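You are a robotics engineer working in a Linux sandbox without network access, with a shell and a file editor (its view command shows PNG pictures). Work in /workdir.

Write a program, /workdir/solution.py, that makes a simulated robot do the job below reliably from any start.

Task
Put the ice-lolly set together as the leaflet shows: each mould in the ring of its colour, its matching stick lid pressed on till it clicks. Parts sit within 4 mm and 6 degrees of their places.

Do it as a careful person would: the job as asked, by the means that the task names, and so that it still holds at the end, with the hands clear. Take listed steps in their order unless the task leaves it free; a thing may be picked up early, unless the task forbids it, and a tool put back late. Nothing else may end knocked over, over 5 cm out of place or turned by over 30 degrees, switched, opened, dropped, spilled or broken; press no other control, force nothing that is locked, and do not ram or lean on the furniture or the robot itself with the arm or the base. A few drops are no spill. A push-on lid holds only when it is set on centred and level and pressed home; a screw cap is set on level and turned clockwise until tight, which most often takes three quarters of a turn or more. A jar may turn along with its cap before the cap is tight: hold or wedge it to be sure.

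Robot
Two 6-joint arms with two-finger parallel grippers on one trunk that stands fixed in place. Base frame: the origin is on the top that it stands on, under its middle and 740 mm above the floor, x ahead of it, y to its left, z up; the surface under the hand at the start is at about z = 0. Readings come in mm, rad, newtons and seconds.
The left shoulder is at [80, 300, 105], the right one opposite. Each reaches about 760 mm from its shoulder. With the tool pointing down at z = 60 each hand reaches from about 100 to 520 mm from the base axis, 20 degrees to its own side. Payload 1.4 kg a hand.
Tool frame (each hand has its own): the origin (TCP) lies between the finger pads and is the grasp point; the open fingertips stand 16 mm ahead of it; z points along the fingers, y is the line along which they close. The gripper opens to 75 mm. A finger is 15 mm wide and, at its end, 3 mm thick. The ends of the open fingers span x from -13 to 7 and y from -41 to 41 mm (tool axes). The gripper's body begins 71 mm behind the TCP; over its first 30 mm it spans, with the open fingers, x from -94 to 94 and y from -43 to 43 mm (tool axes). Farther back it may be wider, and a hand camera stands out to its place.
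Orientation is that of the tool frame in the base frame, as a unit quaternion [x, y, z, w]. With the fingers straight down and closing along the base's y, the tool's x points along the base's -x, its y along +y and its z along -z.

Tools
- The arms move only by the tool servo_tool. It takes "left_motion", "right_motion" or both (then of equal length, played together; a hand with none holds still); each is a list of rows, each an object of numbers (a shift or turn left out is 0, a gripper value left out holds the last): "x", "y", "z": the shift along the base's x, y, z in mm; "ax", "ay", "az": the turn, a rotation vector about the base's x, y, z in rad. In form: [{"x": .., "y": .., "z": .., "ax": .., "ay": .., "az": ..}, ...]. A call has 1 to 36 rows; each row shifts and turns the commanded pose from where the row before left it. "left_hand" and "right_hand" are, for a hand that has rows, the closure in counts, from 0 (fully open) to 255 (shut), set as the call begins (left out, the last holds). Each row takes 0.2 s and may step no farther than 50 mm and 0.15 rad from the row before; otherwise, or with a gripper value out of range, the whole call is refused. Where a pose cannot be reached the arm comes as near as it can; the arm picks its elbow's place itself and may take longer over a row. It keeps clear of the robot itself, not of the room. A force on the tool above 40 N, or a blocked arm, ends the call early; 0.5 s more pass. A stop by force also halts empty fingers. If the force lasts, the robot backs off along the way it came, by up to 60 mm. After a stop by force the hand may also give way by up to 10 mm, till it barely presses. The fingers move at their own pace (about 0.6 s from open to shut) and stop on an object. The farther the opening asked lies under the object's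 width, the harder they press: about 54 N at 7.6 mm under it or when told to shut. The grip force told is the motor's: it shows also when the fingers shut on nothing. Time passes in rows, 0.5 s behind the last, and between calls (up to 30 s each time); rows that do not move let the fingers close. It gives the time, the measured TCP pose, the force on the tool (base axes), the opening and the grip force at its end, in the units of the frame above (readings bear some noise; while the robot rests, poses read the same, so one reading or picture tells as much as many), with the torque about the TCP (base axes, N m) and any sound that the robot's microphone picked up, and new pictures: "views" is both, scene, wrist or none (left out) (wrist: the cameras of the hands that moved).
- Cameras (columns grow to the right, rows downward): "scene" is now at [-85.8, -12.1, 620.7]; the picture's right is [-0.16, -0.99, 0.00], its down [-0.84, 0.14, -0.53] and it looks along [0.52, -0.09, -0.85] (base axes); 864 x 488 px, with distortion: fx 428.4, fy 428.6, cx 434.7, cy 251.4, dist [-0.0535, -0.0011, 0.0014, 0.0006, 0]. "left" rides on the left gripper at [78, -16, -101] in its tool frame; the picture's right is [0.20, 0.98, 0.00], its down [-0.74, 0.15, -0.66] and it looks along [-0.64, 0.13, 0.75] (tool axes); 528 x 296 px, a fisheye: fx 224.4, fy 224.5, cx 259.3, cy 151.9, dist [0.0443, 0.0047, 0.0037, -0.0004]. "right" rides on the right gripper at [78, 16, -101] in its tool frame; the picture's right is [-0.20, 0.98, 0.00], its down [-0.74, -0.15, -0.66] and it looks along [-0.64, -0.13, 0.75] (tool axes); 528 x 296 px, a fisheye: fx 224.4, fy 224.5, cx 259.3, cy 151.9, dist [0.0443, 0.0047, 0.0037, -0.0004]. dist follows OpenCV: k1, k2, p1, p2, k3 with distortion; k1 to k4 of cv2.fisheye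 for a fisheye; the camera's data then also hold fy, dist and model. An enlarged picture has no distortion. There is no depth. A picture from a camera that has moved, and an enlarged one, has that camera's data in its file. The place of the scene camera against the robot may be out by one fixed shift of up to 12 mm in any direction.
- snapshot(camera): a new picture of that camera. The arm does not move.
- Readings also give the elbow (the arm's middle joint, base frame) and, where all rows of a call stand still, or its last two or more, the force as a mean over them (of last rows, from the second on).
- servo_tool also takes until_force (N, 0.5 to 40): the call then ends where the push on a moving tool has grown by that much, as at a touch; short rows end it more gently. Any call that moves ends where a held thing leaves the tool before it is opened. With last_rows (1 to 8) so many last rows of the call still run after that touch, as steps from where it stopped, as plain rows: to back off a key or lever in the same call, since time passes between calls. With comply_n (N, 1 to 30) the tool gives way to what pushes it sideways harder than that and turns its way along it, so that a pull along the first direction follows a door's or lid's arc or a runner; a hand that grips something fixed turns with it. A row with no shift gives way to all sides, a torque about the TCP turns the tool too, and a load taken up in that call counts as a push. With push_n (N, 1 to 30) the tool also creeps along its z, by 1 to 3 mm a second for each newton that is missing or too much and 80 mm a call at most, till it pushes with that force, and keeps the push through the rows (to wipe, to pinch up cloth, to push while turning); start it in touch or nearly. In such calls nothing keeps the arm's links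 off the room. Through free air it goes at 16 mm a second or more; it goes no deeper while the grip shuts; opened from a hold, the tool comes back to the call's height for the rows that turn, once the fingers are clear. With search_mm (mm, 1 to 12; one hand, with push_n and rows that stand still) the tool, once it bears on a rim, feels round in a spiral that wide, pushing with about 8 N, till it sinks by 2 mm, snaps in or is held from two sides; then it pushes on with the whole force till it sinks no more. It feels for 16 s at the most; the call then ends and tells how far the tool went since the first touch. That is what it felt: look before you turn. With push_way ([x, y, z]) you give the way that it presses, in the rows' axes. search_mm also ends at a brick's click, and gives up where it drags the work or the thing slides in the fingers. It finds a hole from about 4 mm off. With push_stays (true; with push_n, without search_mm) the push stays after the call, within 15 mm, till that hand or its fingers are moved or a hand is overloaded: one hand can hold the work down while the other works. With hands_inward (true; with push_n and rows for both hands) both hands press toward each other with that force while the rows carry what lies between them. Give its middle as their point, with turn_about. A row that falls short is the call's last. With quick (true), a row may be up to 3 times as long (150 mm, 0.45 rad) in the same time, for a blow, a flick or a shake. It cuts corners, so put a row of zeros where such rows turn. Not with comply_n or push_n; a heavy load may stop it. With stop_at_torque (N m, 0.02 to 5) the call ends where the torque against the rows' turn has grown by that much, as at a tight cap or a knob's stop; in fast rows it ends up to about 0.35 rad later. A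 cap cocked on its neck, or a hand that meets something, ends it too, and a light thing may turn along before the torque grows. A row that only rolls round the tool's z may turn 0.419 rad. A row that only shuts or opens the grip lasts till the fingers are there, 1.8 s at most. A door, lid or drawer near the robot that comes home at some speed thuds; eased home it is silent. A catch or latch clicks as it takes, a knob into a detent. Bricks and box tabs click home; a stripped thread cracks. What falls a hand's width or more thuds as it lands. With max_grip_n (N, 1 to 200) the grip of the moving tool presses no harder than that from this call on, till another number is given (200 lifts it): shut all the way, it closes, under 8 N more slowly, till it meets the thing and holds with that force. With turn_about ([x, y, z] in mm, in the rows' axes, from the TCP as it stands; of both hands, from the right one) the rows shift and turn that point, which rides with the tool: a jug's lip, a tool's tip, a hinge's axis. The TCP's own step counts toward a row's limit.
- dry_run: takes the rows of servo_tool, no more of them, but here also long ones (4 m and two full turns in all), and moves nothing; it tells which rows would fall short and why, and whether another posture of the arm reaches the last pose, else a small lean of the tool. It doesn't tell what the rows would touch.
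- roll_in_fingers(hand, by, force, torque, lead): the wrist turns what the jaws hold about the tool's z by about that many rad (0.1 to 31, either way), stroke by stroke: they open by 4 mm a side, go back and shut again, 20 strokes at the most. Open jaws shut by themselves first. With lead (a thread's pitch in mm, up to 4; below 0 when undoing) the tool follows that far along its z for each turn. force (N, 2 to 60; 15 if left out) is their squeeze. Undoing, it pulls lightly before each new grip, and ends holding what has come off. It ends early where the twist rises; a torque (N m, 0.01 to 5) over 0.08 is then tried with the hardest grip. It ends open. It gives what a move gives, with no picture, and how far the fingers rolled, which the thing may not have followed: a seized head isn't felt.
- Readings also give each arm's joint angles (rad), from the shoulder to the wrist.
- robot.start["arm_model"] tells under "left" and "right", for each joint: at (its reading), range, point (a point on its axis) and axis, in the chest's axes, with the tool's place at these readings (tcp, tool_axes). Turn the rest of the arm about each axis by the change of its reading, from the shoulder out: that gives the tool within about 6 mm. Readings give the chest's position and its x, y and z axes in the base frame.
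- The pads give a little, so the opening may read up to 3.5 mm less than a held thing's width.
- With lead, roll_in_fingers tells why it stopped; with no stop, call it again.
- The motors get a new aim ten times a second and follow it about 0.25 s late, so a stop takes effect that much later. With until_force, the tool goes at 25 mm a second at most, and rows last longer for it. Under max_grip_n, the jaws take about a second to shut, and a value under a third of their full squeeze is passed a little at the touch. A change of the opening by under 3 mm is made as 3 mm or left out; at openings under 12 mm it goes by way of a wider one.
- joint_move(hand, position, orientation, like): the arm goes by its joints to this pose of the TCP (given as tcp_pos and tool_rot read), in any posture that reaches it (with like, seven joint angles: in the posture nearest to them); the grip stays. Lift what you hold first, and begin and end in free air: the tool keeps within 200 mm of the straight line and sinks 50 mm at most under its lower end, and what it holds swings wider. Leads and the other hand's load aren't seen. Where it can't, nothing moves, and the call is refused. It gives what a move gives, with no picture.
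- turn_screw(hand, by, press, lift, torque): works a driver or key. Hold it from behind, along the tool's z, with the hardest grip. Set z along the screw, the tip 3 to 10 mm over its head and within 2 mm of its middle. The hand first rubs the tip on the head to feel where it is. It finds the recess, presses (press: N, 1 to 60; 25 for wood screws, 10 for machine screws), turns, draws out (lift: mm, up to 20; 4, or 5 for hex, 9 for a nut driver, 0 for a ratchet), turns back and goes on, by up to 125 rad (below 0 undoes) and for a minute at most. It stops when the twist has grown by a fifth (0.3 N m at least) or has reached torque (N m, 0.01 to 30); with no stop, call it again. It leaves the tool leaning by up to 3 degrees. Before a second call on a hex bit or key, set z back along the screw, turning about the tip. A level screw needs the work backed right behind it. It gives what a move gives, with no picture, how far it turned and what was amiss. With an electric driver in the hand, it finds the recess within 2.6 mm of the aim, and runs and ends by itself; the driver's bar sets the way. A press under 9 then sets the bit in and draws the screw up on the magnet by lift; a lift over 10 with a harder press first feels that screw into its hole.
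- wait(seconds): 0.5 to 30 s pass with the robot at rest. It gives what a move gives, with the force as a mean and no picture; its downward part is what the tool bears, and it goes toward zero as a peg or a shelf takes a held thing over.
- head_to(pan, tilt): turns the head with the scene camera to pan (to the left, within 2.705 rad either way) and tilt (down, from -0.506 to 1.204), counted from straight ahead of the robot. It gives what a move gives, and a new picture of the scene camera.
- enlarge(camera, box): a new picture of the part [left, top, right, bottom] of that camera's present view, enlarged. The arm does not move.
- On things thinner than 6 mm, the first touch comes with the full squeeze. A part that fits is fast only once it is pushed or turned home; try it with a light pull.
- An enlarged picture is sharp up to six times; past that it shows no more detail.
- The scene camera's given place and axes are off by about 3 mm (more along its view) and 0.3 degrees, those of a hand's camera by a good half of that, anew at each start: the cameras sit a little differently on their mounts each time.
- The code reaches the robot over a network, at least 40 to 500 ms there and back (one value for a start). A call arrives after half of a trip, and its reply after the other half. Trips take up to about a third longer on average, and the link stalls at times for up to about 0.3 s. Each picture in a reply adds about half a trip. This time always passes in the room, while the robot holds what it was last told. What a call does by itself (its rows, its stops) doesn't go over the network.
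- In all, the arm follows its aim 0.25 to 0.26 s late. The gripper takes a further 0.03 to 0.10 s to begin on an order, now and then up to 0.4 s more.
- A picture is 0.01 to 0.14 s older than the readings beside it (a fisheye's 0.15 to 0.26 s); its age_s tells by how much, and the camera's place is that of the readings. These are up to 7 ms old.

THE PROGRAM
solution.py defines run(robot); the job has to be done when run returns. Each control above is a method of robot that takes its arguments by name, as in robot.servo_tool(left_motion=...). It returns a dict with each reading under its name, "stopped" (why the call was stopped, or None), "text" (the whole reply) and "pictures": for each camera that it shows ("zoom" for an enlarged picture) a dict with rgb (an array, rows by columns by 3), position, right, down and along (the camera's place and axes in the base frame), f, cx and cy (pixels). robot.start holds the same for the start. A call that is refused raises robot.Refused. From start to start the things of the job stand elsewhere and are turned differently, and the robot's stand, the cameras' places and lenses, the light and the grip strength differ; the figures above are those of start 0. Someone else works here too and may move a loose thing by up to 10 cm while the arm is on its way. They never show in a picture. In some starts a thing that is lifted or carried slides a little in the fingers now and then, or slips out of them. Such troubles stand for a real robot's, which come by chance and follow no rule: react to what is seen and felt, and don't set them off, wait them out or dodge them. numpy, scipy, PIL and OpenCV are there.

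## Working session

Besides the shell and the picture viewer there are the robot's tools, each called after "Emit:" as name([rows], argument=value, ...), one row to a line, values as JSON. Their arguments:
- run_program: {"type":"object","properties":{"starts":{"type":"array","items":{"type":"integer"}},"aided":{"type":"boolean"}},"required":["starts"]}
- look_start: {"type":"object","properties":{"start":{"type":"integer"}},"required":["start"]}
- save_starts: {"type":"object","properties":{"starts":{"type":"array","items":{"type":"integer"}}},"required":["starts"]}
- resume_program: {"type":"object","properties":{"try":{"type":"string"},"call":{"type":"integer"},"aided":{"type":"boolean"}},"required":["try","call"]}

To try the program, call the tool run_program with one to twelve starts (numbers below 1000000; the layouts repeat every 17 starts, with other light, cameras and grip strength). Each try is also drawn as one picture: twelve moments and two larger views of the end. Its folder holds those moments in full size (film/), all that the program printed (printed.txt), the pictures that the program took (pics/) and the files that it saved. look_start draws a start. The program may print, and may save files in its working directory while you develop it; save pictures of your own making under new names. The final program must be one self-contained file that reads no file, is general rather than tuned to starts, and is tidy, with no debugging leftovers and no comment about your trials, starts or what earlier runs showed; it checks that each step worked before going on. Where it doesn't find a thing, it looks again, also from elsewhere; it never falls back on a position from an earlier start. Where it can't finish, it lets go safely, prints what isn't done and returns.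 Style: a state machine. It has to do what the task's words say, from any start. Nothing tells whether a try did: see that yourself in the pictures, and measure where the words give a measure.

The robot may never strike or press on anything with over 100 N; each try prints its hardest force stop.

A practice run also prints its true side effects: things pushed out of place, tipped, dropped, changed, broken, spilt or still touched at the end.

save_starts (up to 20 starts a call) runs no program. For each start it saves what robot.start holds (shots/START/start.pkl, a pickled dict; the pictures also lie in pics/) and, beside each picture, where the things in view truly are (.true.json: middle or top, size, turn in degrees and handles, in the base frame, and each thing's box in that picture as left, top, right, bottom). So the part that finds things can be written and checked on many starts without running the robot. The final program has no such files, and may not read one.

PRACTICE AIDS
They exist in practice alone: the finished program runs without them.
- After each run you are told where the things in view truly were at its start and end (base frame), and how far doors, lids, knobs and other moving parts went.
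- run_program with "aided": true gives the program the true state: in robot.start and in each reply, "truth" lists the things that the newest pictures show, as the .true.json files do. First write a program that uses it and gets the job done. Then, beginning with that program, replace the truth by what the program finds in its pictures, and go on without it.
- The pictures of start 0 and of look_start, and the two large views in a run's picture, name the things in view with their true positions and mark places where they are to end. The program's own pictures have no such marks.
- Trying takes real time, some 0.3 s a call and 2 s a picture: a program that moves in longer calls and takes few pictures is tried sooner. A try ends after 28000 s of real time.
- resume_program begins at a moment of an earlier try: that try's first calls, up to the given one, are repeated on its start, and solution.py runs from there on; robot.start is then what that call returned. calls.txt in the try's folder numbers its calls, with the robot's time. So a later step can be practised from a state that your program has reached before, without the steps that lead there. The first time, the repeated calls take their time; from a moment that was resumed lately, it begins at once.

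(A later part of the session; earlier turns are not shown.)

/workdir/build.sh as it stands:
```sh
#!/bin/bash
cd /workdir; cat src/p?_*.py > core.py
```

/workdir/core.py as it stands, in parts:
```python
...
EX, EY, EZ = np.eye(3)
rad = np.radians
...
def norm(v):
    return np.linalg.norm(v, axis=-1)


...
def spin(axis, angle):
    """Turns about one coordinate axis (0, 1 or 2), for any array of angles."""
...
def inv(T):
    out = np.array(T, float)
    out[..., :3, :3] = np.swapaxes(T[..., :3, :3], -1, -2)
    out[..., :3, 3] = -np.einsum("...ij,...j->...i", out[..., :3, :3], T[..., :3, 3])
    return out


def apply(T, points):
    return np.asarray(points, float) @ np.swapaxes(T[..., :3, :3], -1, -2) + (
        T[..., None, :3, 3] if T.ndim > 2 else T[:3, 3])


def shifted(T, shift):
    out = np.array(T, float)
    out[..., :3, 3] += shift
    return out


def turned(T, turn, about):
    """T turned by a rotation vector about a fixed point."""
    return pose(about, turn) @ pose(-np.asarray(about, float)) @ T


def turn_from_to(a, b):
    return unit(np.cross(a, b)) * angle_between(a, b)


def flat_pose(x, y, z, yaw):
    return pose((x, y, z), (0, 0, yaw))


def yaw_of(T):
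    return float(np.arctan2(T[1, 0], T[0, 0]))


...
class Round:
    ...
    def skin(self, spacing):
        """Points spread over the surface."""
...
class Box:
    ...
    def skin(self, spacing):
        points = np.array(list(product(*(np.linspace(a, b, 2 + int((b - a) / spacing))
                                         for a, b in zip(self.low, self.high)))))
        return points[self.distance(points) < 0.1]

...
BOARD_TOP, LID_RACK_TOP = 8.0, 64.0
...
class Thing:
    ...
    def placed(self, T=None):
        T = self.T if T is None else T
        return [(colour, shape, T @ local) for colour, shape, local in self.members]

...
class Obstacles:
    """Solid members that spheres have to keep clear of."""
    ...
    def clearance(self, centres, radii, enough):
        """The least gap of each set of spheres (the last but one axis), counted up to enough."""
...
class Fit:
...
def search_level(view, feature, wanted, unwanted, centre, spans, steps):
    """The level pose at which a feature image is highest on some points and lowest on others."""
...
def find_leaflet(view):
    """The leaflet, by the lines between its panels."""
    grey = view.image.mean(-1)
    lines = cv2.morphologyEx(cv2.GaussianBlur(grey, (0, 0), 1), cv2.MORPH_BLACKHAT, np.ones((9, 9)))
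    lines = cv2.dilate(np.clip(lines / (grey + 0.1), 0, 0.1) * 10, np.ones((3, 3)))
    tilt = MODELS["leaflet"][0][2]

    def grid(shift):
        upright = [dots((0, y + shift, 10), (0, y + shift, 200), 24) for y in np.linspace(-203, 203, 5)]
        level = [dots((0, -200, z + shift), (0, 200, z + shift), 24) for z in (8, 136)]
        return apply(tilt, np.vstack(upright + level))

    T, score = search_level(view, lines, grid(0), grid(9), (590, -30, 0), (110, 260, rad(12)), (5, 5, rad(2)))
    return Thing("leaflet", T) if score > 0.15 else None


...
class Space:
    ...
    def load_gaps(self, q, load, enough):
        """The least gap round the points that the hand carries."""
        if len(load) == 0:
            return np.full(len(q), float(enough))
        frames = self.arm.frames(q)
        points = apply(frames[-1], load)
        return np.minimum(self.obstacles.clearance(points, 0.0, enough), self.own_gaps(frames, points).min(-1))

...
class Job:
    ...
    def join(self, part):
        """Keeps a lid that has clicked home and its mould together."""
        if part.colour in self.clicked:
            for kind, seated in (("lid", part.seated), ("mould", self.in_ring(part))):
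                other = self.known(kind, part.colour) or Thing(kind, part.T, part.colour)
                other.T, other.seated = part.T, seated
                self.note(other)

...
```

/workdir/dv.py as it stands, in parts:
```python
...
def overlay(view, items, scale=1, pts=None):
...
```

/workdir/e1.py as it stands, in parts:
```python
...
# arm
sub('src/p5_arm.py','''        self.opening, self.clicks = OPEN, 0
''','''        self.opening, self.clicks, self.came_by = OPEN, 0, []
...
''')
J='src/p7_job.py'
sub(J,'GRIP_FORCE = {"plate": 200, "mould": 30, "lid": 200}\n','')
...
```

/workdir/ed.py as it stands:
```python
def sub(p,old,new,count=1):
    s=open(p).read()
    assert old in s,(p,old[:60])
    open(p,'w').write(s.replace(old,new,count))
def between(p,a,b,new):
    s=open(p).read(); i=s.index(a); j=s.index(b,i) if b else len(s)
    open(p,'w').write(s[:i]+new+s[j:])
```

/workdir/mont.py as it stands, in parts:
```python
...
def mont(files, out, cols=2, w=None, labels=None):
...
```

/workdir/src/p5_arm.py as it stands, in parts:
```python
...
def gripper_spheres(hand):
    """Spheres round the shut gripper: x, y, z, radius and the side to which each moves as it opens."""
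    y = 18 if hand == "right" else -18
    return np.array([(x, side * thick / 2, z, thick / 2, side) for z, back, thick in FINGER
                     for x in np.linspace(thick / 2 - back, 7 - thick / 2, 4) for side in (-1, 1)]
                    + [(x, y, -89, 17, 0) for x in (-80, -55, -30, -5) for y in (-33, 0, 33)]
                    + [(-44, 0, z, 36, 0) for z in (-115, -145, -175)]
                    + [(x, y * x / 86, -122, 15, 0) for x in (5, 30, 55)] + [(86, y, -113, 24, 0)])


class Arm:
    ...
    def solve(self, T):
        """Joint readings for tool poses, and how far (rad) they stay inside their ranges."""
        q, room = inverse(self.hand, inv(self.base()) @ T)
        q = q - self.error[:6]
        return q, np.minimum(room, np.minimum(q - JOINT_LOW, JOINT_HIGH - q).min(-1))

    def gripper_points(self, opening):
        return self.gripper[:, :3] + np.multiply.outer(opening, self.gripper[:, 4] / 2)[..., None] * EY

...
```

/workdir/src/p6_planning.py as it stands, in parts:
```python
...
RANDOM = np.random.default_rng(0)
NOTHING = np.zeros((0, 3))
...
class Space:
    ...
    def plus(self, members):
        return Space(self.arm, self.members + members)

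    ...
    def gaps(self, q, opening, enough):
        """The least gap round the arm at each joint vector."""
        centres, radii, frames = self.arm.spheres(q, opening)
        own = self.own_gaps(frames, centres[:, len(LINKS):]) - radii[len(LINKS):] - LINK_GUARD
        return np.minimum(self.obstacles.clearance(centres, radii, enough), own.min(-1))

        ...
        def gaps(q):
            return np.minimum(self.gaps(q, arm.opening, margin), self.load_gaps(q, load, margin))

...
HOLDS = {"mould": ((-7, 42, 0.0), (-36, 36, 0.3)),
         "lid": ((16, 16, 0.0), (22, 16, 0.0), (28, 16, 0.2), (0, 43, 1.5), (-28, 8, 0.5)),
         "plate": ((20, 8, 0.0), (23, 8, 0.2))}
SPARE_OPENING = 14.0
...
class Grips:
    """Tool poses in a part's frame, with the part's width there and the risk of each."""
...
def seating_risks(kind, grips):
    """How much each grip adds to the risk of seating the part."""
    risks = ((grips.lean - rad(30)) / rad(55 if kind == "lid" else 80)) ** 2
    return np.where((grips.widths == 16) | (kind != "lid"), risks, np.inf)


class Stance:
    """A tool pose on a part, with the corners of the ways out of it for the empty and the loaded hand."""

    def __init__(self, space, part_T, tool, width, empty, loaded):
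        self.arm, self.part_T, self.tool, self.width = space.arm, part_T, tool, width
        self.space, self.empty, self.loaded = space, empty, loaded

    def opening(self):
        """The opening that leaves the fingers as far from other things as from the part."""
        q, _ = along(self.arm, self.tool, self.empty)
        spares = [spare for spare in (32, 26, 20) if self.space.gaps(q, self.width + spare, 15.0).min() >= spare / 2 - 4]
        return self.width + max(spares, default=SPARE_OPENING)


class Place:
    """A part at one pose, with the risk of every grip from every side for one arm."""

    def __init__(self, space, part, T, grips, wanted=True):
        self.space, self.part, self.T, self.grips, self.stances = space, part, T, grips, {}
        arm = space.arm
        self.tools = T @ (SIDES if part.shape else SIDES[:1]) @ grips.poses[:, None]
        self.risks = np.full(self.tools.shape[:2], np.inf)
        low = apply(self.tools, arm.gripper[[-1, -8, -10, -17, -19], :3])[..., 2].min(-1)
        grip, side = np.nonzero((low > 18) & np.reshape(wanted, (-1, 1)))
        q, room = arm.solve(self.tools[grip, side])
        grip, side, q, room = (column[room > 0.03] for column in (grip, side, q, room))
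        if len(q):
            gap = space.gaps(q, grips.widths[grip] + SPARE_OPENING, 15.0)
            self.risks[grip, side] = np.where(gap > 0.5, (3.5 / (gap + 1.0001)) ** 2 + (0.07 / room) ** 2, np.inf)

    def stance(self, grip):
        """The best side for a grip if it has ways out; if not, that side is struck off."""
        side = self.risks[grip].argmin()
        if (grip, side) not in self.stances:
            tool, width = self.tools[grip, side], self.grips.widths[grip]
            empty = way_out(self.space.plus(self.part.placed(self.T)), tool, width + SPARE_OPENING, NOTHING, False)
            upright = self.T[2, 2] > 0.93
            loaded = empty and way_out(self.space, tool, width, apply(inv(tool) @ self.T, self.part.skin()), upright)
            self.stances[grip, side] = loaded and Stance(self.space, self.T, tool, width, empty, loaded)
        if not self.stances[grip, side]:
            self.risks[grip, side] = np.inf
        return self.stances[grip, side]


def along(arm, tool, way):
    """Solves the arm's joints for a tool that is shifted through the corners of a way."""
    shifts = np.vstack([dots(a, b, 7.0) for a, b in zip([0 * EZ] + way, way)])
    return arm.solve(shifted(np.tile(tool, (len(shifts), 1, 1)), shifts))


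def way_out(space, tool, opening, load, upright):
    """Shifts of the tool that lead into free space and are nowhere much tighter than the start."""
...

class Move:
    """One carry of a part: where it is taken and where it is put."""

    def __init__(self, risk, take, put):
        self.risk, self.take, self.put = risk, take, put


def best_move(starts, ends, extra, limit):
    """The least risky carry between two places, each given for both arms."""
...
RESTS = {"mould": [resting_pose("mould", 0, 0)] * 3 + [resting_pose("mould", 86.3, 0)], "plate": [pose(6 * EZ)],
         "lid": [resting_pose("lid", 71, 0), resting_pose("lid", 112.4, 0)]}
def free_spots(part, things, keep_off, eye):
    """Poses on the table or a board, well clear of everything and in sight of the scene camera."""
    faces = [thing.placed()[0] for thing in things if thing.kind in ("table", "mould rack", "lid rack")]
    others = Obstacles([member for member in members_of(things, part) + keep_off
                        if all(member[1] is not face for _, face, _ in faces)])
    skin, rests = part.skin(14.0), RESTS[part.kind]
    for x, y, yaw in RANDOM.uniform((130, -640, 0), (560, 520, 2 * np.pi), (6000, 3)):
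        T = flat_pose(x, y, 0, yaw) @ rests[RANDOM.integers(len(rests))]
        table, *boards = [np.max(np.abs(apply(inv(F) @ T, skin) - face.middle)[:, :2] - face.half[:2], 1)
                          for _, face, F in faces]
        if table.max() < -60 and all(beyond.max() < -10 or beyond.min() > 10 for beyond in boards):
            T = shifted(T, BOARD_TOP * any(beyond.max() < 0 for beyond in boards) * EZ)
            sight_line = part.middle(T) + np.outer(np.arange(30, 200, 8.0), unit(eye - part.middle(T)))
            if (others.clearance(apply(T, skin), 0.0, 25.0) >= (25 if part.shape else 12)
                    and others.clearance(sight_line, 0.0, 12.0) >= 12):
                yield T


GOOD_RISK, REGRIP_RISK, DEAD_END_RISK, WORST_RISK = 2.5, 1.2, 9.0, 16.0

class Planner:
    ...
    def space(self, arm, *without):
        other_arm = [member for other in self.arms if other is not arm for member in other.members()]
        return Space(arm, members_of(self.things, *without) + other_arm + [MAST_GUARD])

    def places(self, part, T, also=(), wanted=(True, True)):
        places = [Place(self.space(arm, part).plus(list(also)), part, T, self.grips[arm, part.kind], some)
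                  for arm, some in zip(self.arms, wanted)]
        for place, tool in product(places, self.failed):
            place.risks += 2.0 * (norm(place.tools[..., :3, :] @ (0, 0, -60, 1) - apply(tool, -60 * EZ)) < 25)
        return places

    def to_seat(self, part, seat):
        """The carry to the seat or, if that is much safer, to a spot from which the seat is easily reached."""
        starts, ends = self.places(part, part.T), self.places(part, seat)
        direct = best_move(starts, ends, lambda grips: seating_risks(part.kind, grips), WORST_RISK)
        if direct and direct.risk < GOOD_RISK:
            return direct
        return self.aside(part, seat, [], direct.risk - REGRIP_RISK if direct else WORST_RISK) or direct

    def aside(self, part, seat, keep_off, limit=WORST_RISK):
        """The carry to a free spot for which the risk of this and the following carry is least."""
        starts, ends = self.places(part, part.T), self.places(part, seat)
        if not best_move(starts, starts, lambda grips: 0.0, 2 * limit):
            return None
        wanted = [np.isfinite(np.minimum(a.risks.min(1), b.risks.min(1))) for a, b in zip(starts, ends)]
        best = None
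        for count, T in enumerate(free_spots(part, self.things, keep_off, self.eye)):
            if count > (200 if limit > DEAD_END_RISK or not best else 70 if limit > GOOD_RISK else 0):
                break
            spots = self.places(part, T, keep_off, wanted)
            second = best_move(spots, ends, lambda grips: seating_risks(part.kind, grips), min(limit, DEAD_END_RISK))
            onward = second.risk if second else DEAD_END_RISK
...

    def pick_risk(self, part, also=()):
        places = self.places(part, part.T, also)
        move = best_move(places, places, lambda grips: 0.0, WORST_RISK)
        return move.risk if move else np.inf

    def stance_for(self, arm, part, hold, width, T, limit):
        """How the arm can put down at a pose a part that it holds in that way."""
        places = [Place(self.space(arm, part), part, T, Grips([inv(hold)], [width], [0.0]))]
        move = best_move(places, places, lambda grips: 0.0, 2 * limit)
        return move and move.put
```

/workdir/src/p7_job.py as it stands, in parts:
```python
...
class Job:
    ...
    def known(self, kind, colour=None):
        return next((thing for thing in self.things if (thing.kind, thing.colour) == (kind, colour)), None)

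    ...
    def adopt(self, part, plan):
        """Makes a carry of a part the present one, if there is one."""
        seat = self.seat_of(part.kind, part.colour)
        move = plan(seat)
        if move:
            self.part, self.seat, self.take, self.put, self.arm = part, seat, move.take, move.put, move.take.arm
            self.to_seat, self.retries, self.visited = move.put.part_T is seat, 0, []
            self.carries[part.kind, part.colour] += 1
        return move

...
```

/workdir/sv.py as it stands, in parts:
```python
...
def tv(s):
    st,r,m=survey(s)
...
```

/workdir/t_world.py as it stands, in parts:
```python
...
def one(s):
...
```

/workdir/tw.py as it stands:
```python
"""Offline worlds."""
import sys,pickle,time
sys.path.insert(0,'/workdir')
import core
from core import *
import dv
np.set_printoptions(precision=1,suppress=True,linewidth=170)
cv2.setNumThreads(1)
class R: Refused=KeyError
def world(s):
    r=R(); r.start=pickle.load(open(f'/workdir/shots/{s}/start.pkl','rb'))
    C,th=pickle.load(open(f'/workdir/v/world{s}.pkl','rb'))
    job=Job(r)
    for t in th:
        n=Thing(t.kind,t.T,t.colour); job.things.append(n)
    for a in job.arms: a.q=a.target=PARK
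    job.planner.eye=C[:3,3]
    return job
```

```bash
cd /workdir; python3 - <<'E'
from ed import *
p='src/p5_arm.py'
sub(p,'''                     for x in np.linspace(thick / 2 - back, 7 - thick / 2, 4) for side in (-1, 1)]
''','''                     for x in np.linspace(thick / 2 - back, 7 - thick / 2, 4) for side in (-1, 1)]
                    + [corner for side in (-1, 1) for corner in ((-90, side * 25, -64, 4, side), (-90, side * 42, -82, 4, 0))]
''')
p='src/p6_planning.py'
sub(p,'''(0, 43, 1.5), (-28, 8, 0.5)),''','''(1, 43, 0.7), (-28, 8, 0.5)),''')
sub(p,'''    """How much each grip adds to the risk of seating the part."""
    risks = ((grips.lean - rad(30)) / rad(55 if kind == "lid" else 80)) ** 2
    return np.where((grips.widths == 16) | (kind != "lid"), risks, np.inf)
''','''    """How much each grip adds to the risk of seating the part. Seen from straight above, a part hides its seat."""
    risks = ((grips.lean - rad(30)) / rad(55 if kind == "lid" else 80)) ** 2
    risks += 3.0 * (np.abs(grips.lean + rad(37)) < rad(20)) * (kind != "plate")
    return np.where((grips.widths == 16) | (kind != "lid"), risks, np.inf)


def crowding(gap, room):
    """The risk of a pose that leaves the arm that gap (mm) and its joints that room (rad)."""
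    return (3.5 / (np.maximum(gap, 0.5) + 1)) ** 2 + 30 * np.maximum(0.5 - gap, 0) + (0.07 / room) ** 2
''')
between(p,'class Stance','class Place','''class Stance:
    """A tool pose on a part, with the corners of the ways out of it for the empty and the loaded hand."""

    def __init__(self, space, part, part_T, tool, width, least_opening):
        self.space, self.arm, self.part_T, self.tool = space, space.arm, part_T, tool
        self.width, self.least_opening = width, least_opening
        self.around = space.plus(part.placed(part_T))
        self.empty = way_out(self.around, tool, least_opening, NOTHING, False)
        load, upright = apply(inv(tool) @ part_T, part.skin()), part_T[2, 2] > 0.93
        self.loaded = self.empty and way_out(space, tool, width, load, upright)

    def __bool__(self):
        return bool(self.loaded)

    def opening(self):
        """The opening that leaves the fingers as far from other things as from the part."""
        q, _ = along(self.arm, self.tool, self.empty)
        extras = [extra for extra in (18, 12, 6) if self.around.gaps(q, self.least_opening + extra, 2.0).min() > 1.5
                  and self.space.gaps(q, self.least_opening + extra, 15.0).min() >= extra / 2 + 3]
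        return self.least_opening + max(extras, default=0)

    def is_free(self, opening):
        q, room = along(self.arm, self.tool, self.empty)
        return room.min() > 0.005 and self.space.gaps(q, opening, 2.0).min() > -0.5


''')
sub(p,'''np.where(gap > 0.5, (3.5 / (gap + 1.0001)) ** 2 + (0.07 / room) ** 2, np.inf)''','''np.where(gap > 0.5, crowding(gap, room), np.inf)''')
between(p,'''            tool, width = self.tools[grip, side], self.grips.widths[grip]''','''        if not self.stances[grip, side]:''','''            width = self.grips.widths[grip]
            self.stances[grip, side] = Stance(self.space, self.part, self.T, self.tools[grip, side], width, width + SPARE_OPENING)
''')
sub(p,'''class Move:
    """One carry of a part: where it is taken and where it is put."""
''','''# Rougher holds for a part in a tight place: two heights along its axis between which it may be pinched, the
# distance from that axis, the width, and the least and the most that the closing line may slant along the axis.
PINCHES = {"mould": ((-10, -4, 0, 42, -20, 20), (-52, -22, 0, 36, -25, 25)), "plate": (),
           "lid": ((-46, -16, 0, 8, -35, 35), (12, 31, 0, 16, -35, 35), (1, 3, 0, 43, -15, 15),
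                   (-2, -2, 14, 12, 65, 115), (-2, -2, 14, 12, -115, -65))}


def pinches(space, part, low, high, radius, width, least, most):
    """Random pinches of one sort, each improved in small steps: their risks, tool poses and openings."""
    arm, around, body = space.arm, space.plus(part.placed()), Obstacles(part.placed())
    limits = np.array([(low, high), (-np.pi, np.pi), rad((least, most)), (0, 2 * np.pi), (-3, 11), (6, 34)])

    def tools_at(height, side, slant, lean, depth):
        tools = spin(2, side) @ shifted(spin(0, slant) @ spin(1, lean), radius * EX + height[:, None] * EZ)
        return part.T @ shifted(tools, -depth[:, None] * tools[:, :3, 2])

    def rate(shares):
        height, side, slant, lean, depth, spare = (limits[:, 0] + shares * np.ptp(limits, axis=1)).T
        tools, risks = tools_at(height, side, slant, lean, depth), np.full(len(shares), np.inf)
        q, room = arm.solve(tools)
        good = np.flatnonzero(room > 0.03)
        if len(good):
            square = tools_at(height, side, limits[2].mean() + 0 * slant, lean, depth)[good]
            shut = body.clearance(apply(square, arm.gripper_points(width + 4.0)), arm.gripper[:, 3], 1.6)
            risks[good] = (crowding(around.gaps(q[good], width + spare[good], 15.0), room[good]) + 30 * (1.6 - shut)
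                           + (2 * shares[good, 2] - 1) ** 2 + (depth[good] / 13) ** 2)
        return risks, tools, width + spare

    shares = RANDOM.uniform(size=(12000, 6))
    shares = shares[np.argsort(rate(shares)[0])[:20]]
    for step in (0.2, 0.15, 0.1, 0.1, 0.06, 0.06, 0.04):
        changes = RANDOM.normal(0, step, (30,) + shares.shape) * (1, 0.15, 1, 0.15, 1, 1) * (np.arange(30) > 0)[:, None, None]
        trials = np.clip(shares + changes, 0, 1)
        shares = trials[rate(trials.reshape(-1, 6))[0].reshape(30, -1).argmin(0), np.arange(len(shares))]
    return [(risk, space, tool, width, opening) for risk, tool, opening in zip(*rate(shares))]


def squared(hold):
    """How a round part lies in the hand once the pads have turned it square to them."""
    axis, origin = hold[:3, 2], hold[:3, 3]
    square = axis * ((0, 1, 0) if abs(axis[1]) > 0.7 else (1, 0, 1))
    return turned(hold, turn_from_to(axis, square), origin + ((6 * EZ - origin) @ axis) * axis)


class Move:
    """One carry of a part: where it is taken and, if that is settled, where it is put."""
''')
between(p,'''    skin, rests = part.skin(14.0), RESTS[part.kind]''','''            T = shifted(T, BOARD_TOP''','''    skin, rests = part.skin(14.0), RESTS[part.kind]
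    middle = np.flatnonzero(norm(skin[:, :2]) < (np.inf if part.shape else 25))
    for x, y, yaw in RANDOM.uniform((130, -640, 0), (560, 520, 2 * np.pi), (6000, 3)):
        T = flat_pose(x, y, 0, yaw) @ rests[RANDOM.integers(len(rests))]
        table, *boards = [np.max(np.abs(apply(inv(F) @ T, skin) - face.middle)[:, :2] - face.half[:2], 1)
                          for _, face, F in faces]
        if table.max() < -60 and all(beyond[middle].max() < -10 or beyond.min() > 10 for beyond in boards):
''')
sub(p,"any(beyond.max() < 0 for beyond in boards)","any(beyond.min() < 0 for beyond in boards)")
sub(p,"GOOD_RISK, REGRIP_RISK, DEAD_END_RISK, WORST_RISK = 2.5, 1.2, 9.0, 16.0","REGRIP_RISK, GOOD_RISK, POOR_RISK, DEAD_END_RISK, WORST_RISK = 1.2, 2.5, 3.5, 9.0, 16.0")
sub(p,'''        for place, tool in product(places, self.failed):
            place.risks += 2.0 * (norm(place.tools[..., :3, :] @ (0, 0, -60, 1) - apply(tool, -60 * EZ)) < 25)
        return places
''','''        for place in places:
            place.risks += self.distrust(place.tools)
        return places

    def distrust(self, tools):
        """The added risk of tool poses like those with which a part could not be taken."""
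        return sum(2.0 * (norm(tools[..., :3, :] @ (0, 0, -60, 1) - apply(tool, -60 * EZ)) < 25) for tool in self.failed)
''')
sub(p,'''        starts, ends = self.places(part, part.T), self.places(part, seat)
        direct = best_move(starts, ends, lambda grips: seating_risks(part.kind, grips), WORST_RISK)
        if direct and direct.risk < GOOD_RISK:
            return direct
        return self.aside(part, seat, [], direct.risk - REGRIP_RISK if direct else WORST_RISK) or direct
''','''        starts, ends = self.places(part, part.T), self.places(part, seat)
        direct = best_move(starts, ends, lambda grips: seating_risks(part.kind, grips), WORST_RISK)
        if direct and direct.risk < GOOD_RISK:
            return direct
        risk = min(self.pick_risk(part), WORST_RISK)
        rough = risk > POOR_RISK and self.pinch(part, risk - REGRIP_RISK)
        return rough or self.aside(part, seat, [], direct.risk - REGRIP_RISK if direct else WORST_RISK) or direct

    def pinch(self, part, limit):
        """A rough hold with which a part can be got out of a tight place."""
        trials = [(risk + self.distrust(tool), space, tool, *sizes) for arm, sort in product(self.arms, PINCHES[part.kind])
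                  for risk, space, tool, *sizes in pinches(self.space(arm, part), part, *sort)]
        for risk, space, *how in sorted(trials, key=lambda trial: trial[0]):
            take = risk < limit and Stance(space, part, part.T, *how)
            if take:
                return Move(risk, take, None)
        return None
''')
between(p,'''    def stance_for''',None,'''    def stance_for(self, arm, part, hold, width, T, limit):
        """How the arm can put down at a pose a part that it holds in that way."""
        places = [Place(self.space(arm, part), part, T, Grips([inv(hold)], [width], [0.0]))]
        move = best_move(places, places, lambda grips: 0.0, 2 * limit)
        return move and move.put

    def set_down(self, arm, part, hold, width, seat):
        """Where the arm can lay down the part in its hand, if need be from a small height, to take it again."""
        spots, ends = list(islice(free_spots(part, self.things, [], self.eye), 300)), self.places(part, seat)
        best, least = None, np.inf
        for height in (0, 4, 10):
            for T in spots:
                put = self.stance_for(arm, part, hold, width, shifted(T, height * EZ), GOOD_RISK if height < 10 else WORST_RISK)
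                if put:
                    onward = best_move(self.places(part, T), ends, lambda grips: seating_risks(part.kind, grips), DEAD_END_RISK)
                    risk = height / 4 + (onward.risk if onward else DEAD_END_RISK + min(self.pick_risk(part, T=T), WORST_RISK))
                    if risk < least:
                        best, least = put, risk
                if least < GOOD_RISK + height / 4:
                    return best
        return best
''')
sub(p,'''    def pick_risk(self, part, also=()):
        places = self.places(part, part.T, also)''','''    def pick_risk(self, part, also=(), T=None):
        places = self.places(part, part.T if T is None else T, also)''')
p='src/p7_job.py'
sub(p,"self.to_seat, self.retries, self.visited = move.put.part_T is seat, 0, []","self.to_seat, self.retries, self.visited = bool(move.put) and move.put.part_T is seat, 0, []")
E
./build.sh; python3 - <<'E'
from tw import *
for s,c in ((0,'yellow'),(2,'red'),(1,'yellow'),(12,'red'),(13,'yellow'),(4,'yellow')):
    job=world(s); p=job.known('lid',c); P=job.planner; t=time.time()
    print(s,c,'regular',P.pick_risk(p))
    for sort in PINCHES['lid']:
        r=sorted(pinches(P.space(job.arms[1],p),p,*sort),key=lambda x:x[0])
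        ok=next((x for x in r if x[0]<16 and Stance(x[1],p,p.T,*x[2:])),None)
        x=ok or r[0]; arm=job.arms[1]; q,room=arm.solve(x[2]); G=inv(p.T)@x[2]
        print('  ',sort[3],'best %.1f'%r[0][0],'ok' if ok else 'NO','%.1f'%x[0],'z',x[2][:3,2].round(2).tolist(),'slant %.0f'%np.degrees(np.arcsin(G[2,1])),'open %.0f'%x[4],'gap %.1f room %.2f'%(x[1].plus(p.placed()).gaps(q[None],x[4],15.)[0],room))
    print('  %.1fs'%(time.time()-t))
E
```

```text
0 yellow regular inf
   8 best 1.9 NO 1.9 z [0.2, -0.1, -0.97] slant -11 open 35 gap 2.5 room 0.17
   16 best 106.9 NO 106.9 z [0.34, 0.35, -0.87] slant 26 open 24 gap -2.8 room 0.09
   43 best 7.1 NO 7.1 z [0.33, 0.15, -0.93] slant -15 open 75 gap 0.5 room 0.22
   12 best 96.4 NO 96.4 z [0.01, -0.22, -0.98] slant 65 open 27 gap -0.4 room 0.04
   12 best 200.6 NO 200.6 z [0.11, 0.24, -0.96] slant -65 open 19 gap -3.6 room 0.07
  1.4s
2 red regular 1.283776931548487
   8 best 1.9 NO 1.9 z [0.12, -0.38, -0.92] slant 11 open 40 gap 3.2 room 0.10
   16 best 2.1 NO 2.1 z [0.36, -0.03, -0.93] slant 5 open 33 gap 2.6 room 0.10
   43 best 0.4 ok 0.4 z [0.38, 0.0, -0.92] slant 1 open 65 gap 7.3 room 0.25
   12 best 79.3 NO 79.3 z [0.07, -0.54, -0.84] slant 68 open 30 gap 0.2 room 0.11
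   12 best 88.2 NO 88.2 z [0.05, 0.05, -1.0] slant -65 open 28 gap -0.3 room 0.07
  1.3s
1 yellow regular 1.3238723700353452
   8 best 0.7 ok 1.0 z [0.22, -0.26, -0.94] slant -1 open 32 gap 3.8 room 0.20
   16 best 2.6 NO 2.6 z [0.35, -0.09, -0.93] slant 4 open 50 gap 2.1 room 0.09
   43 best 0.4 ok 0.4 z [0.39, -0.06, -0.92] slant -2 open 62 gap 7.2 room 0.27
   12 best 61.8 NO 61.8 z [0.04, -0.77, -0.63] slant 65 open 43 gap 1.1 room 0.05
   12 best 94.3 NO 94.3 z [0.01, -0.13, -0.99] slant -65 open 23 gap 0.2 room 0.04
  1.2s
12 red regular inf
   8 best 0.6 ok 0.6 z [0.81, -0.39, -0.44] slant 18 open 39 gap 8.7 room 0.18
   16 best 2.2 ok 2.2 z [0.76, 0.06, -0.65] slant 9 open 25 gap 2.2 room 0.14
   43 best 1.7 ok 1.8 z [0.78, 0.02, -0.62] slant 9 open 53 gap 4.6 room 0.12
   12 best 32.0 NO 32.0 z [0.5, -0.6, -0.63] slant 65 open 46 gap 1.7 room 0.05
   12 best 17.5 NO 17.5 z [0.38, -0.79, -0.48] slant -75 open 28 gap 0.8 room 0.16
  0.8s
13 yellow regular inf
   8 best 2.4 NO 2.4 z [0.71, -0.1, -0.7] slant 4 open 34 gap 1.7 room 0.54
   16 best 34.0 NO 34.0 z [0.86, -0.21, -0.46] slant -14 open 22 gap -0.4 room 0.11
   43 best 92.5 NO 92.5 z [0.43, -0.09, -0.9] slant 8 open 77 gap -2.4 room 0.80
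   12 best inf NO inf z [-0.08, 0.51, -0.86] slant 83 open 44 gap -11.4 room -0.87
   12 best 112.3 NO 112.3 z [0.71, -0.05, -0.71] slant -65 open 42 gap -1.2 room 0.57
  1.8s
4 yellow regular 1.6294168042336188
   8 best 0.5 ok 0.6 z [0.21, -0.5, -0.84] slant 0 open 29 gap 4.8 room 0.23
   16 best 25.4 NO 25.4 z [0.38, -0.09, -0.92] slant 3 open 41 gap 0.6 room 0.04
   43 best 0.4 ok 0.4 z [0.37, -0.12, -0.92] slant -0 open 56 gap 6.3 room 0.18
   12 best 541.3 NO 541.3 z [0.23, 0.4, -0.89] slant 65 open 41 gap -15.4 room 0.04
   12 best 374.1 NO 374.1 z [0.49, 0.7, -0.51] slant -65 open 18 gap -9.1 room 0.08
  1.1s
```

```bash
cd /workdir; python3 - <<'E'
from tw import *
for s,c in ((0,'yellow'),(13,'yellow')):
    job=world(s); p=job.known('lid',c); P=job.planner; arm=job.arms[1]; rack=job.known('lid rack'); L=inv(rack.T)@p.T
    print(s,'lid in rack',L[:3,3],L[:3,2].round(2).tolist(),'tip',apply(L,(0,0,-52)),'furniture gap',P.space(arm,p).obstacles.clearance(apply(p.T,p.skin(3)),0.,10))
    r=sorted(pinches(P.space(arm,p),p,*PINCHES['lid'][0]),key=lambda x:x[0])
    for x in r[:8]:
        st=Stance(x[1],p,p.T,*x[2:]); G=inv(p.T)@x[2]
        print('  %.1f'%x[0],'z',x[2][:3,2].round(2).tolist(),'x',x[2][:3,0].round(2).tolist(),'tcp',apply(inv(rack.T),x[2][:3,3]),'h %.0f'%G[2,3],'open %.0f'%x[4],st.empty,way_out(x[1],x[2],8,apply(inv(x[2])@p.T,p.skin()),False))
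E
```

```text
0 lid in rack [187.8   1.1  21. ] [0.88, -0.29, -0.38] tip [142.1  16.1  40.9] furniture gap -2.8476111690681023
  1.9 z [0.2, -0.1, -0.97] x [-0.98, -0.06, -0.19] tcp [166.6   8.7  39.7] h -28 open 35 [array([-14.9,   7.8,  73.1])] None
  2.1 z [0.18, -0.14, -0.97] x [-0.98, -0.09, -0.17] tcp [165.2   9.6  40.1] h -30 open 27 None None
  2.1 z [0.22, -0.23, -0.95] x [-0.98, -0.05, -0.21] tcp [166.7  10.1  39.6] h -28 open 25 [array([-0.1,  0.1, 55. ])] None
  2.5 z [0.25, -0.26, -0.93] x [-0.97, -0.08, -0.24] tcp [167.3  10.1  39.1] h -27 open 22 [array([-0.1,  0.1, 55. ])] None
  2.7 z [0.18, -0.01, -0.98] x [-0.98, -0.02, -0.18] tcp [165.5   8.1  40.5] h -29 open 22 None None
  2.7 z [0.19, -0.02, -0.98] x [-0.98, -0.08, -0.19] tcp [164.9   8.4  40.3] h -29 open 28 None None
  2.7 z [0.18, 0.07, -0.98] x [-0.98, -0.1, -0.19] tcp [164.9   7.4  39.9] h -29 open 20 None None
  2.7 z [0.19, -0.13, -0.97] x [-0.98, -0.06, -0.19] tcp [165.7   8.9  35.5] h -27 open 35 None None
13 lid in rack [ 40.7 -20.3  29. ] [-0.14, -0.91, -0.38] tip [48.2 27.1 49. ] furniture gap 0.3703615084615084
  2.4 z [0.63, -0.27, -0.72] x [0.29, 0.95, -0.1] tcp [37.9  5.6 46.1] h -30 open 35 [array([-34.9,  15.1,  39.7])] None
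  2.5 z [0.76, -0.04, -0.64] x [-0.17, -0.97, -0.14] tcp [36.4 -1.2 43.3] h -22 open 38 None None
  2.5 z [0.8, 0.06, -0.59] x [-0.11, -0.96, -0.24] tcp [37.8  0.3 42.7] h -24 open 34 None None
  2.6 z [0.54, -0.3, -0.79] x [0.31, 0.94, -0.14] tcp [38.2  5.9 47.5] h -31 open 32 [array([-40.8,  22.2,  58.9])] None
  2.6 z [0.83, -0.09, -0.55] x [-0.28, -0.92, -0.28] tcp [37.1  4.2 44.2] h -28 open 39 None None
  2.7 z [0.7, -0.1, -0.71] x [-0.27, -0.95, -0.13] tcp [35.9 -1.  44.7] h -23 open 36 [array([-38.5,   5.4,  38.9])] None
  2.8 z [0.69, 0.19, -0.7] x [-0.04, -0.95, -0.3] tcp [38.6 -0.5 44. ] h -24 open 32 None None
  2.9 z [0.6, -0.34, -0.72] x [0.33, 0.93, -0.17] tcp [37.5  5.3 46.2] h -30 open 30 None None
```

```bash
cd /workdir; python3 - <<'E'
from tw import *
job=world(0); p=job.known('lid','yellow'); P=job.planner; arm=job.arms[1]
r=sorted(pinches(P.space(arm,p),p,*PINCHES['lid'][0]),key=lambda x:x[0]); x=r[0]; sp,tool=x[1],x[2]; load=apply(inv(tool)@p.T,p.skin())
for t in job.things:
    if t is not p:
        g=Obstacles(t.placed()).clearance(apply(p.T,p.skin(3)),0.,10)
        if g<3: print(t.name,g,t.T[:3,3])
for a in np.arange(-2,3)*np.pi/4:
    w=np.array([np.cos(a),np.sin(a),0]); way=[3*EZ,3*EZ+25*w,18*EZ+25*w]; q,room=along(arm,tool,way)
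    print(w.round(1),room.round(2).tolist(),sp.gaps(q,8,15.).round().tolist(),sp.load_gaps(q,load,15.).round().tolist())
E
```

```text
table 0.3776527092746953 [ 790.  -692.5    0. ]
leaflet -2.8476111690681023 [ 566.9 -161.9    0. ]
[ 0. -1.  0.] [0.17, 0.16, 0.16, 0.16, 0.16, 0.16, 0.15, 0.15, 0.14, 0.13, 0.11] [3.0, 3.0, 3.0, 3.0, 2.0, 2.0, 1.0, 1.0, 2.0, 3.0, 4.0] [-2.0, -3.0, -3.0, -2.0, -1.0, -1.0, -0.0, -0.0, 2.0, 3.0, -2.0]
[ 0.7 -0.7  0. ] [0.17, 0.16, 0.16, 0.14, 0.1, 0.07, 0.02, 0.02, -0.0, -0.03, -0.06] [3.0, 3.0, 3.0, 0.0, -3.0, -7.0, -11.0, -11.0, -8.0, -6.0, -3.0] [-2.0, -3.0, -3.0, -3.0, -3.0, -2.0, -3.0, -3.0, -1.0, -2.0, -3.0]
[1. 0. 0.] [0.17, 0.16, 0.16, 0.13, 0.08, 0.03, -0.06, -0.06, -0.11, -0.15, -0.16] [3.0, 3.0, 3.0, -1.0, -6.0, -12.0, -17.0, -17.0, -15.0, -11.0, -8.0] [-2.0, -3.0, -3.0, -3.0, -3.0, -3.0, -2.0, -2.0, -3.0, -3.0, -3.0]
[0.7 0.7 0. ] [0.17, 0.16, 0.16, 0.14, 0.11, 0.08, 0.04, 0.04, 0.03, 0.0, -0.02] [3.0, 3.0, 3.0, 1.0, -3.0, -6.0, -10.0, -10.0, -8.0, -5.0, -3.0] [-2.0, -3.0, -3.0, -3.0, -3.0, -3.0, -3.0, -3.0, -3.0, -3.0, -3.0]
[0. 1. 0.] [0.17, 0.16, 0.16, 0.17, 0.17, 0.17, 0.17, 0.17, 0.16, 0.15, 0.13] [3.0, 3.0, 3.0, 4.0, 4.0, 5.0, 6.0, 6.0, 6.0, 8.0, 8.0] [-2.0, -3.0, -3.0, -3.0, -3.0, -3.0, -3.0, -3.0, -2.0, -2.0, -3.0]
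```

```bash
cd /workdir; python3 - <<'E'
from sv import *
from dv import overlay
for s in (0,):
    v=tv(s); C,th=pickle.load(open(f'v/world{s}.pkl','rb'))
    im=overlay(v,[(sh,T) for t in th if t.kind in('leaflet',) or t.name=='yellow lid' for c,sh,T in t.placed()])
    cv2.imwrite('v/a.png',im[60:700,1000:2000])
for s in range(17):
    C,th=pickle.load(open(f'v/world{s}.pkl','rb')); d={t.kind:t for t in th}
    print(s,d['leaflet'].T[:2,3].round().tolist(),round(np.degrees(yaw_of(d['leaflet'].T))),d['lid rack'].T[:2,3].round().tolist(),round(np.degrees(yaw_of(d['lid rack'].T))),end=' | ')
E
```

```text
0 [567.0, -162.0] -3 [375.0, -385.0] 5 | 1 [591.0, -78.0] 0 [375.0, -385.0] 0 | 2 [588.0, -128.0] -1 [372.0, -379.0] 0 | 3 [531.0, -124.0] -2 [297.0, -300.0] -10 | 4 [566.0, -138.0] 1 [376.0, -486.0] 0 | 5 [574.0, -182.0] 0 [376.0, -485.0] 0 | 6 [578.0, 50.0] 1 [361.0, -292.0] -1 | 7 [588.0, 20.0] 1 [394.0, -288.0] 1 | 8 [589.0, 12.0] 0 [376.0, -285.0] 0 | 9 [581.0, -142.0] 2 [367.0, -488.0] 11 | 10 [585.0, -76.0] 0 [376.0, -400.0] 8 | 11 [536.0, -78.0] -1 [321.0, -366.0] 0 | 12 [580.0, -53.0] -3 [376.0, -385.0] 0 | 13 [582.0, 45.0] 0 [377.0, -309.0] -4 | 14 [534.0, -20.0] -1 [325.0, -336.0] 0 | 15 [575.0, 73.0] 0 [371.0, -262.0] 5 | 16 [582.0, 0.0] -2 [376.0, -285.0] 0 | 
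```

View /workdir/v/a.png

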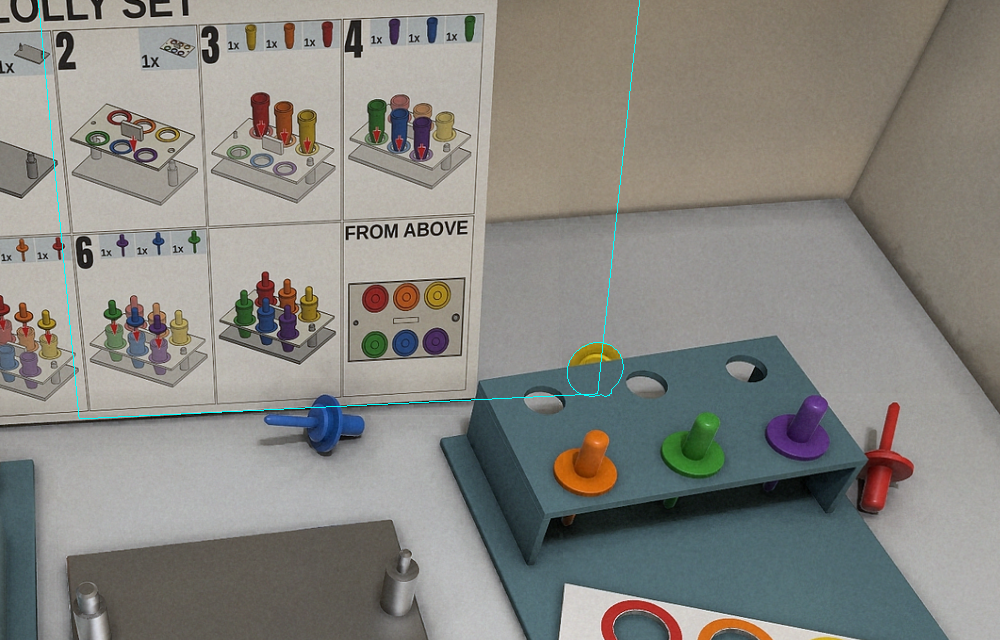

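```bash
cd /workdir; python3 - <<'E'
from ed import *
p='src/p4_finding.py'
sub(p,'''    T, score = search_level(view, lines, grid(0), grid(9), (590, -30, 0), (110, 260, rad(12)), (5, 5, rad(2)))
''','''    T, _ = search_level(view, lines, grid(0), grid(9), (590, -30, 0), (110, 260, rad(12)), (5, 5, rad(2)))
    panels_off = [(*apply(T, y * EY)[:2], yaw_of(T)) for y in np.linspace(-203, 203, 5)]
    T, score = max((search_level(view, lines, grid(0), grid(9), centre, (24, 12, rad(6)), (2, 2, rad(0.75)))
                    for centre in panels_off), key=lambda result: result[1])
''')
E
./build.sh; python3 - <<'E'
from sv import *
from dv import overlay
import core,time,os
_s=core.search_level; SC=[]
def sl(*a):
    r=_s(*a); SC.append(round(r[1],2)); return r
core.search_level=sl
for s in range(17):
    v=tv(s); SC.clear(); t=time.time(); L=core.find_leaflet(v); print(s,L.T[:2,3].round().tolist(),round(np.degrees(yaw_of(L.T)),1),SC,round(time.time()-t,1))
    cv2.imwrite(f'v/c{s}.png',overlay(v,[(sh,T) for c,sh,T in L.placed()])[30:630,650:1850])
os.system('python3 mont.py v/m.png 5 340 '+' '.join(f'v/c{s}.png' for s in range(17)))
E
```

```text
0 [572.0, -61.0] -2.6 [0.48, 0.34, 0.4, 0.48, 0.53, 0.39] 0.8
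1 [591.0, -77.0] -0.0 [0.54, 0.33, 0.44, 0.54, 0.43, 0.31] 0.7
2 [587.0, -128.0] -0.4 [0.53, 0.32, 0.44, 0.53, 0.42, 0.32] 0.7
3 [535.0, -23.0] -2.2 [0.49, 0.34, 0.4, 0.49, 0.57, 0.44] 0.7
4 [566.0, -138.0] 1.3 [0.56, 0.4, 0.47, 0.56, 0.47, 0.43] 0.8
5 [574.0, -182.0] 0.2 [0.55, 0.38, 0.43, 0.56, 0.46, 0.4] 0.7
6 [578.0, 50.0] 1.2 [0.55, 0.3, 0.42, 0.55, 0.42, 0.36] 0.8
7 [588.0, 20.0] 0.7 [0.58, 0.33, 0.45, 0.58, 0.44, 0.33] 0.8
8 [589.0, 12.0] 0.2 [0.55, 0.3, 0.42, 0.55, 0.43, 0.32] 0.7
9 [581.0, -142.0] 2.0 [0.56, 0.31, 0.44, 0.56, 0.46, 0.38] 0.8
10 [585.0, -76.0] 0.6 [0.56, 0.35, 0.48, 0.56, 0.44, 0.31] 0.8
11 [536.0, -78.0] -0.8 [0.55, 0.35, 0.44, 0.56, 0.42, 0.31] 0.7
12 [580.0, -53.0] -2.7 [0.55, 0.41, 0.48, 0.55, 0.41, 0.28] 0.7
13 [582.0, 45.0] 0.3 [0.59, 0.33, 0.45, 0.59, 0.44, 0.35] 0.7
14 [535.0, -20.0] -1.1 [0.57, 0.38, 0.46, 0.57, 0.44, 0.35] 0.7
15 [576.0, 73.0] -0.3 [0.59, 0.37, 0.45, 0.6, 0.48, 0.39] 0.7
16 [582.0, 0.0] -1.9 [0.56, 0.33, 0.44, 0.56, 0.44, 0.32] 0.7
```

View /workdir/v/m.png

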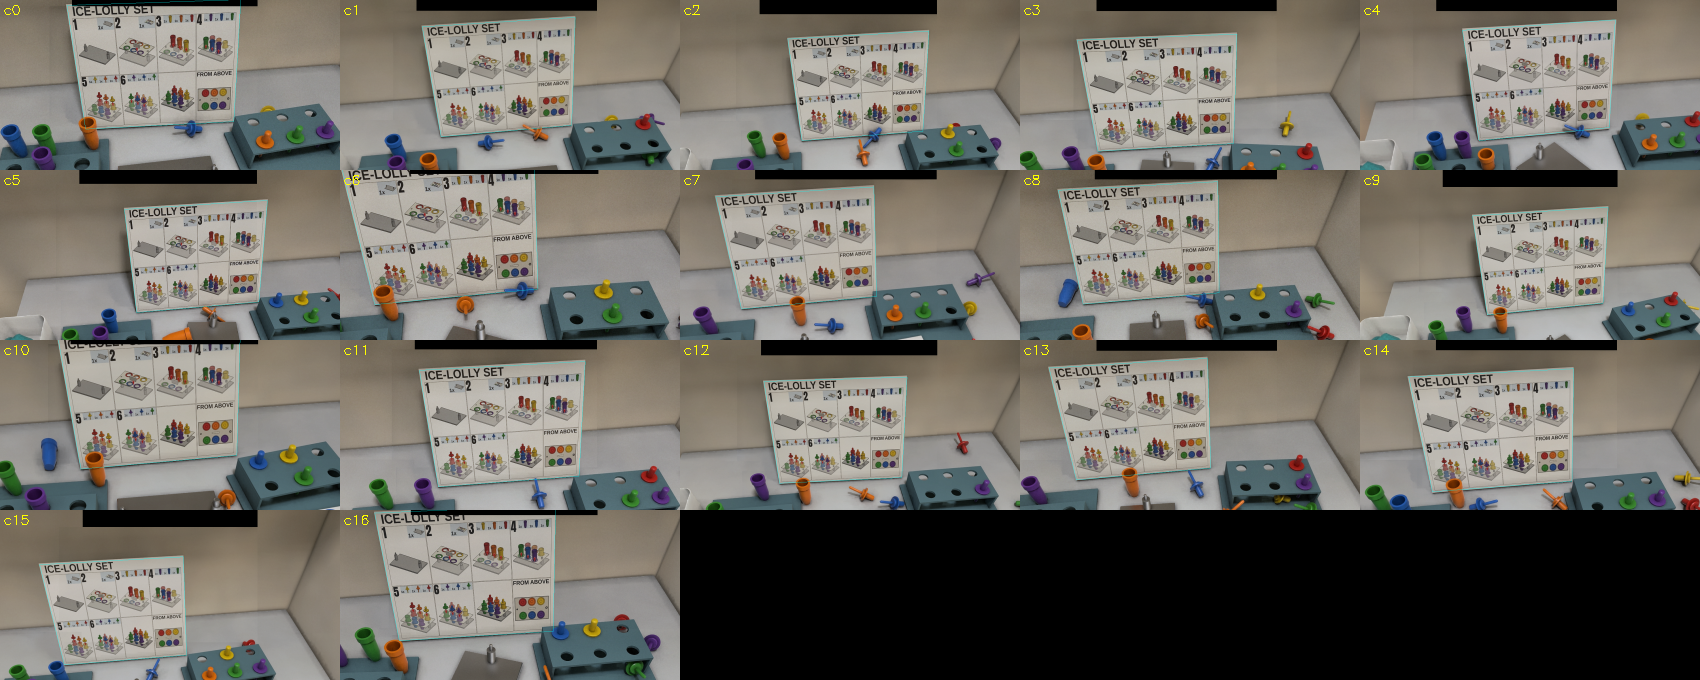

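```bash
cd /workdir; python3 - <<'E'
from ed import *
p='src/p6_planning.py'
sub(p,"(-2, -2, 14, 12, 65, 115), (-2, -2, 14, 12, -115, -65))}","(-2, -2, 18, 12, 60, 120), (-2, -2, 18, 12, -120, -60))}")
sub(p,'''            risks[good] = (crowding(around.gaps(q[good], width + spare[good], 15.0), room[good]) + 30 * (1.6 - shut)
                           + (2 * shares[good, 2] - 1) ** 2 + (depth[good] / 13) ** 2)
''','''            gap = np.min([obstacles.gaps(q[good], width + share * spare[good], 15.0)
                          for obstacles, share in ((around, 1.0), (space, 0.5), (space, 0.0))], 0)
            risks[good] = (crowding(gap, room[good]) + 30 * (1.6 - shut)
                           + (2 * shares[good, 2] - 1) ** 2 + (depth[good] / 13) ** 2)
''')
E
./build.sh; python3 t_world.py >/dev/null; cat > t_pinch.py <<'E'
from tw import *
for s,c in ((0,'yellow'),(13,'yellow')):
    job=world(s); p=job.known('lid',c); P=job.planner; t=time.time(); rack=job.known('lid rack')
    print(s,c,'regular',P.pick_risk(p))
    for sort in PINCHES['lid']:
        r=sorted(pinches(P.space(job.arms[1],p),p,*sort),key=lambda x:x[0])
        ok=next((x for x in r if x[0]<16 and Stance(x[1],p,p.T,*x[2:])),None)
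        x=ok or r[0]; arm=job.arms[1]; q,room=arm.solve(x[2]); G=inv(p.T)@x[2]
        print('  ',sort[3],'best %.1f'%r[0][0],'ok' if ok else 'NO','%.1f'%x[0],'z',x[2][:3,2].round(2).tolist(),'x',x[2][:3,0].round(2).tolist(),'tip',apply(inv(rack.T)@x[2],16*EZ),'slant %.0f'%np.degrees(np.arcsin(G[2,1])),'open %.0f'%x[4],'gap %.1f room %.2f'%(x[1].plus(p.placed()).gaps(q[None],x[4],15.)[0],room))
    print('  %.1fs'%(time.time()-t))
E
python3 t_pinch.py
```

```text
0 yellow regular 4.636179393585727
   8 best 1.4 ok 1.4 z [0.19, -0.48, -0.86] x [-0.97, 0.07, -0.25] tip [171.6  11.6  23.4] slant -9 open 24 gap 2.8 room 0.19
   16 best 1.7 ok 1.9 z [0.31, -0.16, -0.94] x [-0.79, 0.51, -0.34] tip [209.6 -17.5   5.1] slant -3 open 39 gap 2.5 room 0.16
   43 best 0.9 ok 0.9 z [0.25, -0.31, -0.92] x [-0.87, 0.34, -0.35] tip [190.6  -3.1  11.5] slant -4 open 51 gap 4.0 room 0.20
   12 best 35.3 NO 35.3 z [-0.03, -0.24, -0.97] x [0.31, 0.92, -0.24] tip [179.3 -12.8  26.3] slant 60 open 20 gap -0.4 room 0.05
   12 best 1.2 ok 1.2 z [0.26, 0.29, -0.92] x [-0.58, -0.72, -0.39] tip [202.9  19.1  10.3] slant -66 open 34 gap 4.7 room 0.18
  2.6s
13 yellow regular inf
   8 best 68.5 NO 68.5 z [0.01, -0.0, -1.0] x [-0.52, -0.85, -0.0] tip [47.4 21.6 40.5] slant -17 open 26 gap -1.6 room 0.38
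   16 best 32.2 NO 32.2 z [0.86, -0.23, -0.46] x [0.32, 0.94, 0.13] tip [ 42.9 -35.7  20.4] slant -11 open 22 gap -0.4 room 0.10
   43 best 122.9 NO 122.9 z [0.32, -0.08, -0.94] x [-0.21, -0.98, 0.01] tip [ 42.  -22.8  23.3] slant 8 open 49 gap -3.4 room 0.76
   12 best inf NO inf z [-0.25, 0.09, -0.96] x [0.97, -0.03, -0.26] tip [ 52.9 -16.5   6.4] slant 69 open 23 gap -10.9 room -1.00
   12 best 80.4 NO 80.4 z [0.88, 0.02, -0.47] x [-0.41, 0.51, -0.75] tip [ 28.3 -17.8  33.1] slant -85 open 18 gap -1.5 room 0.26
  3.0s
```

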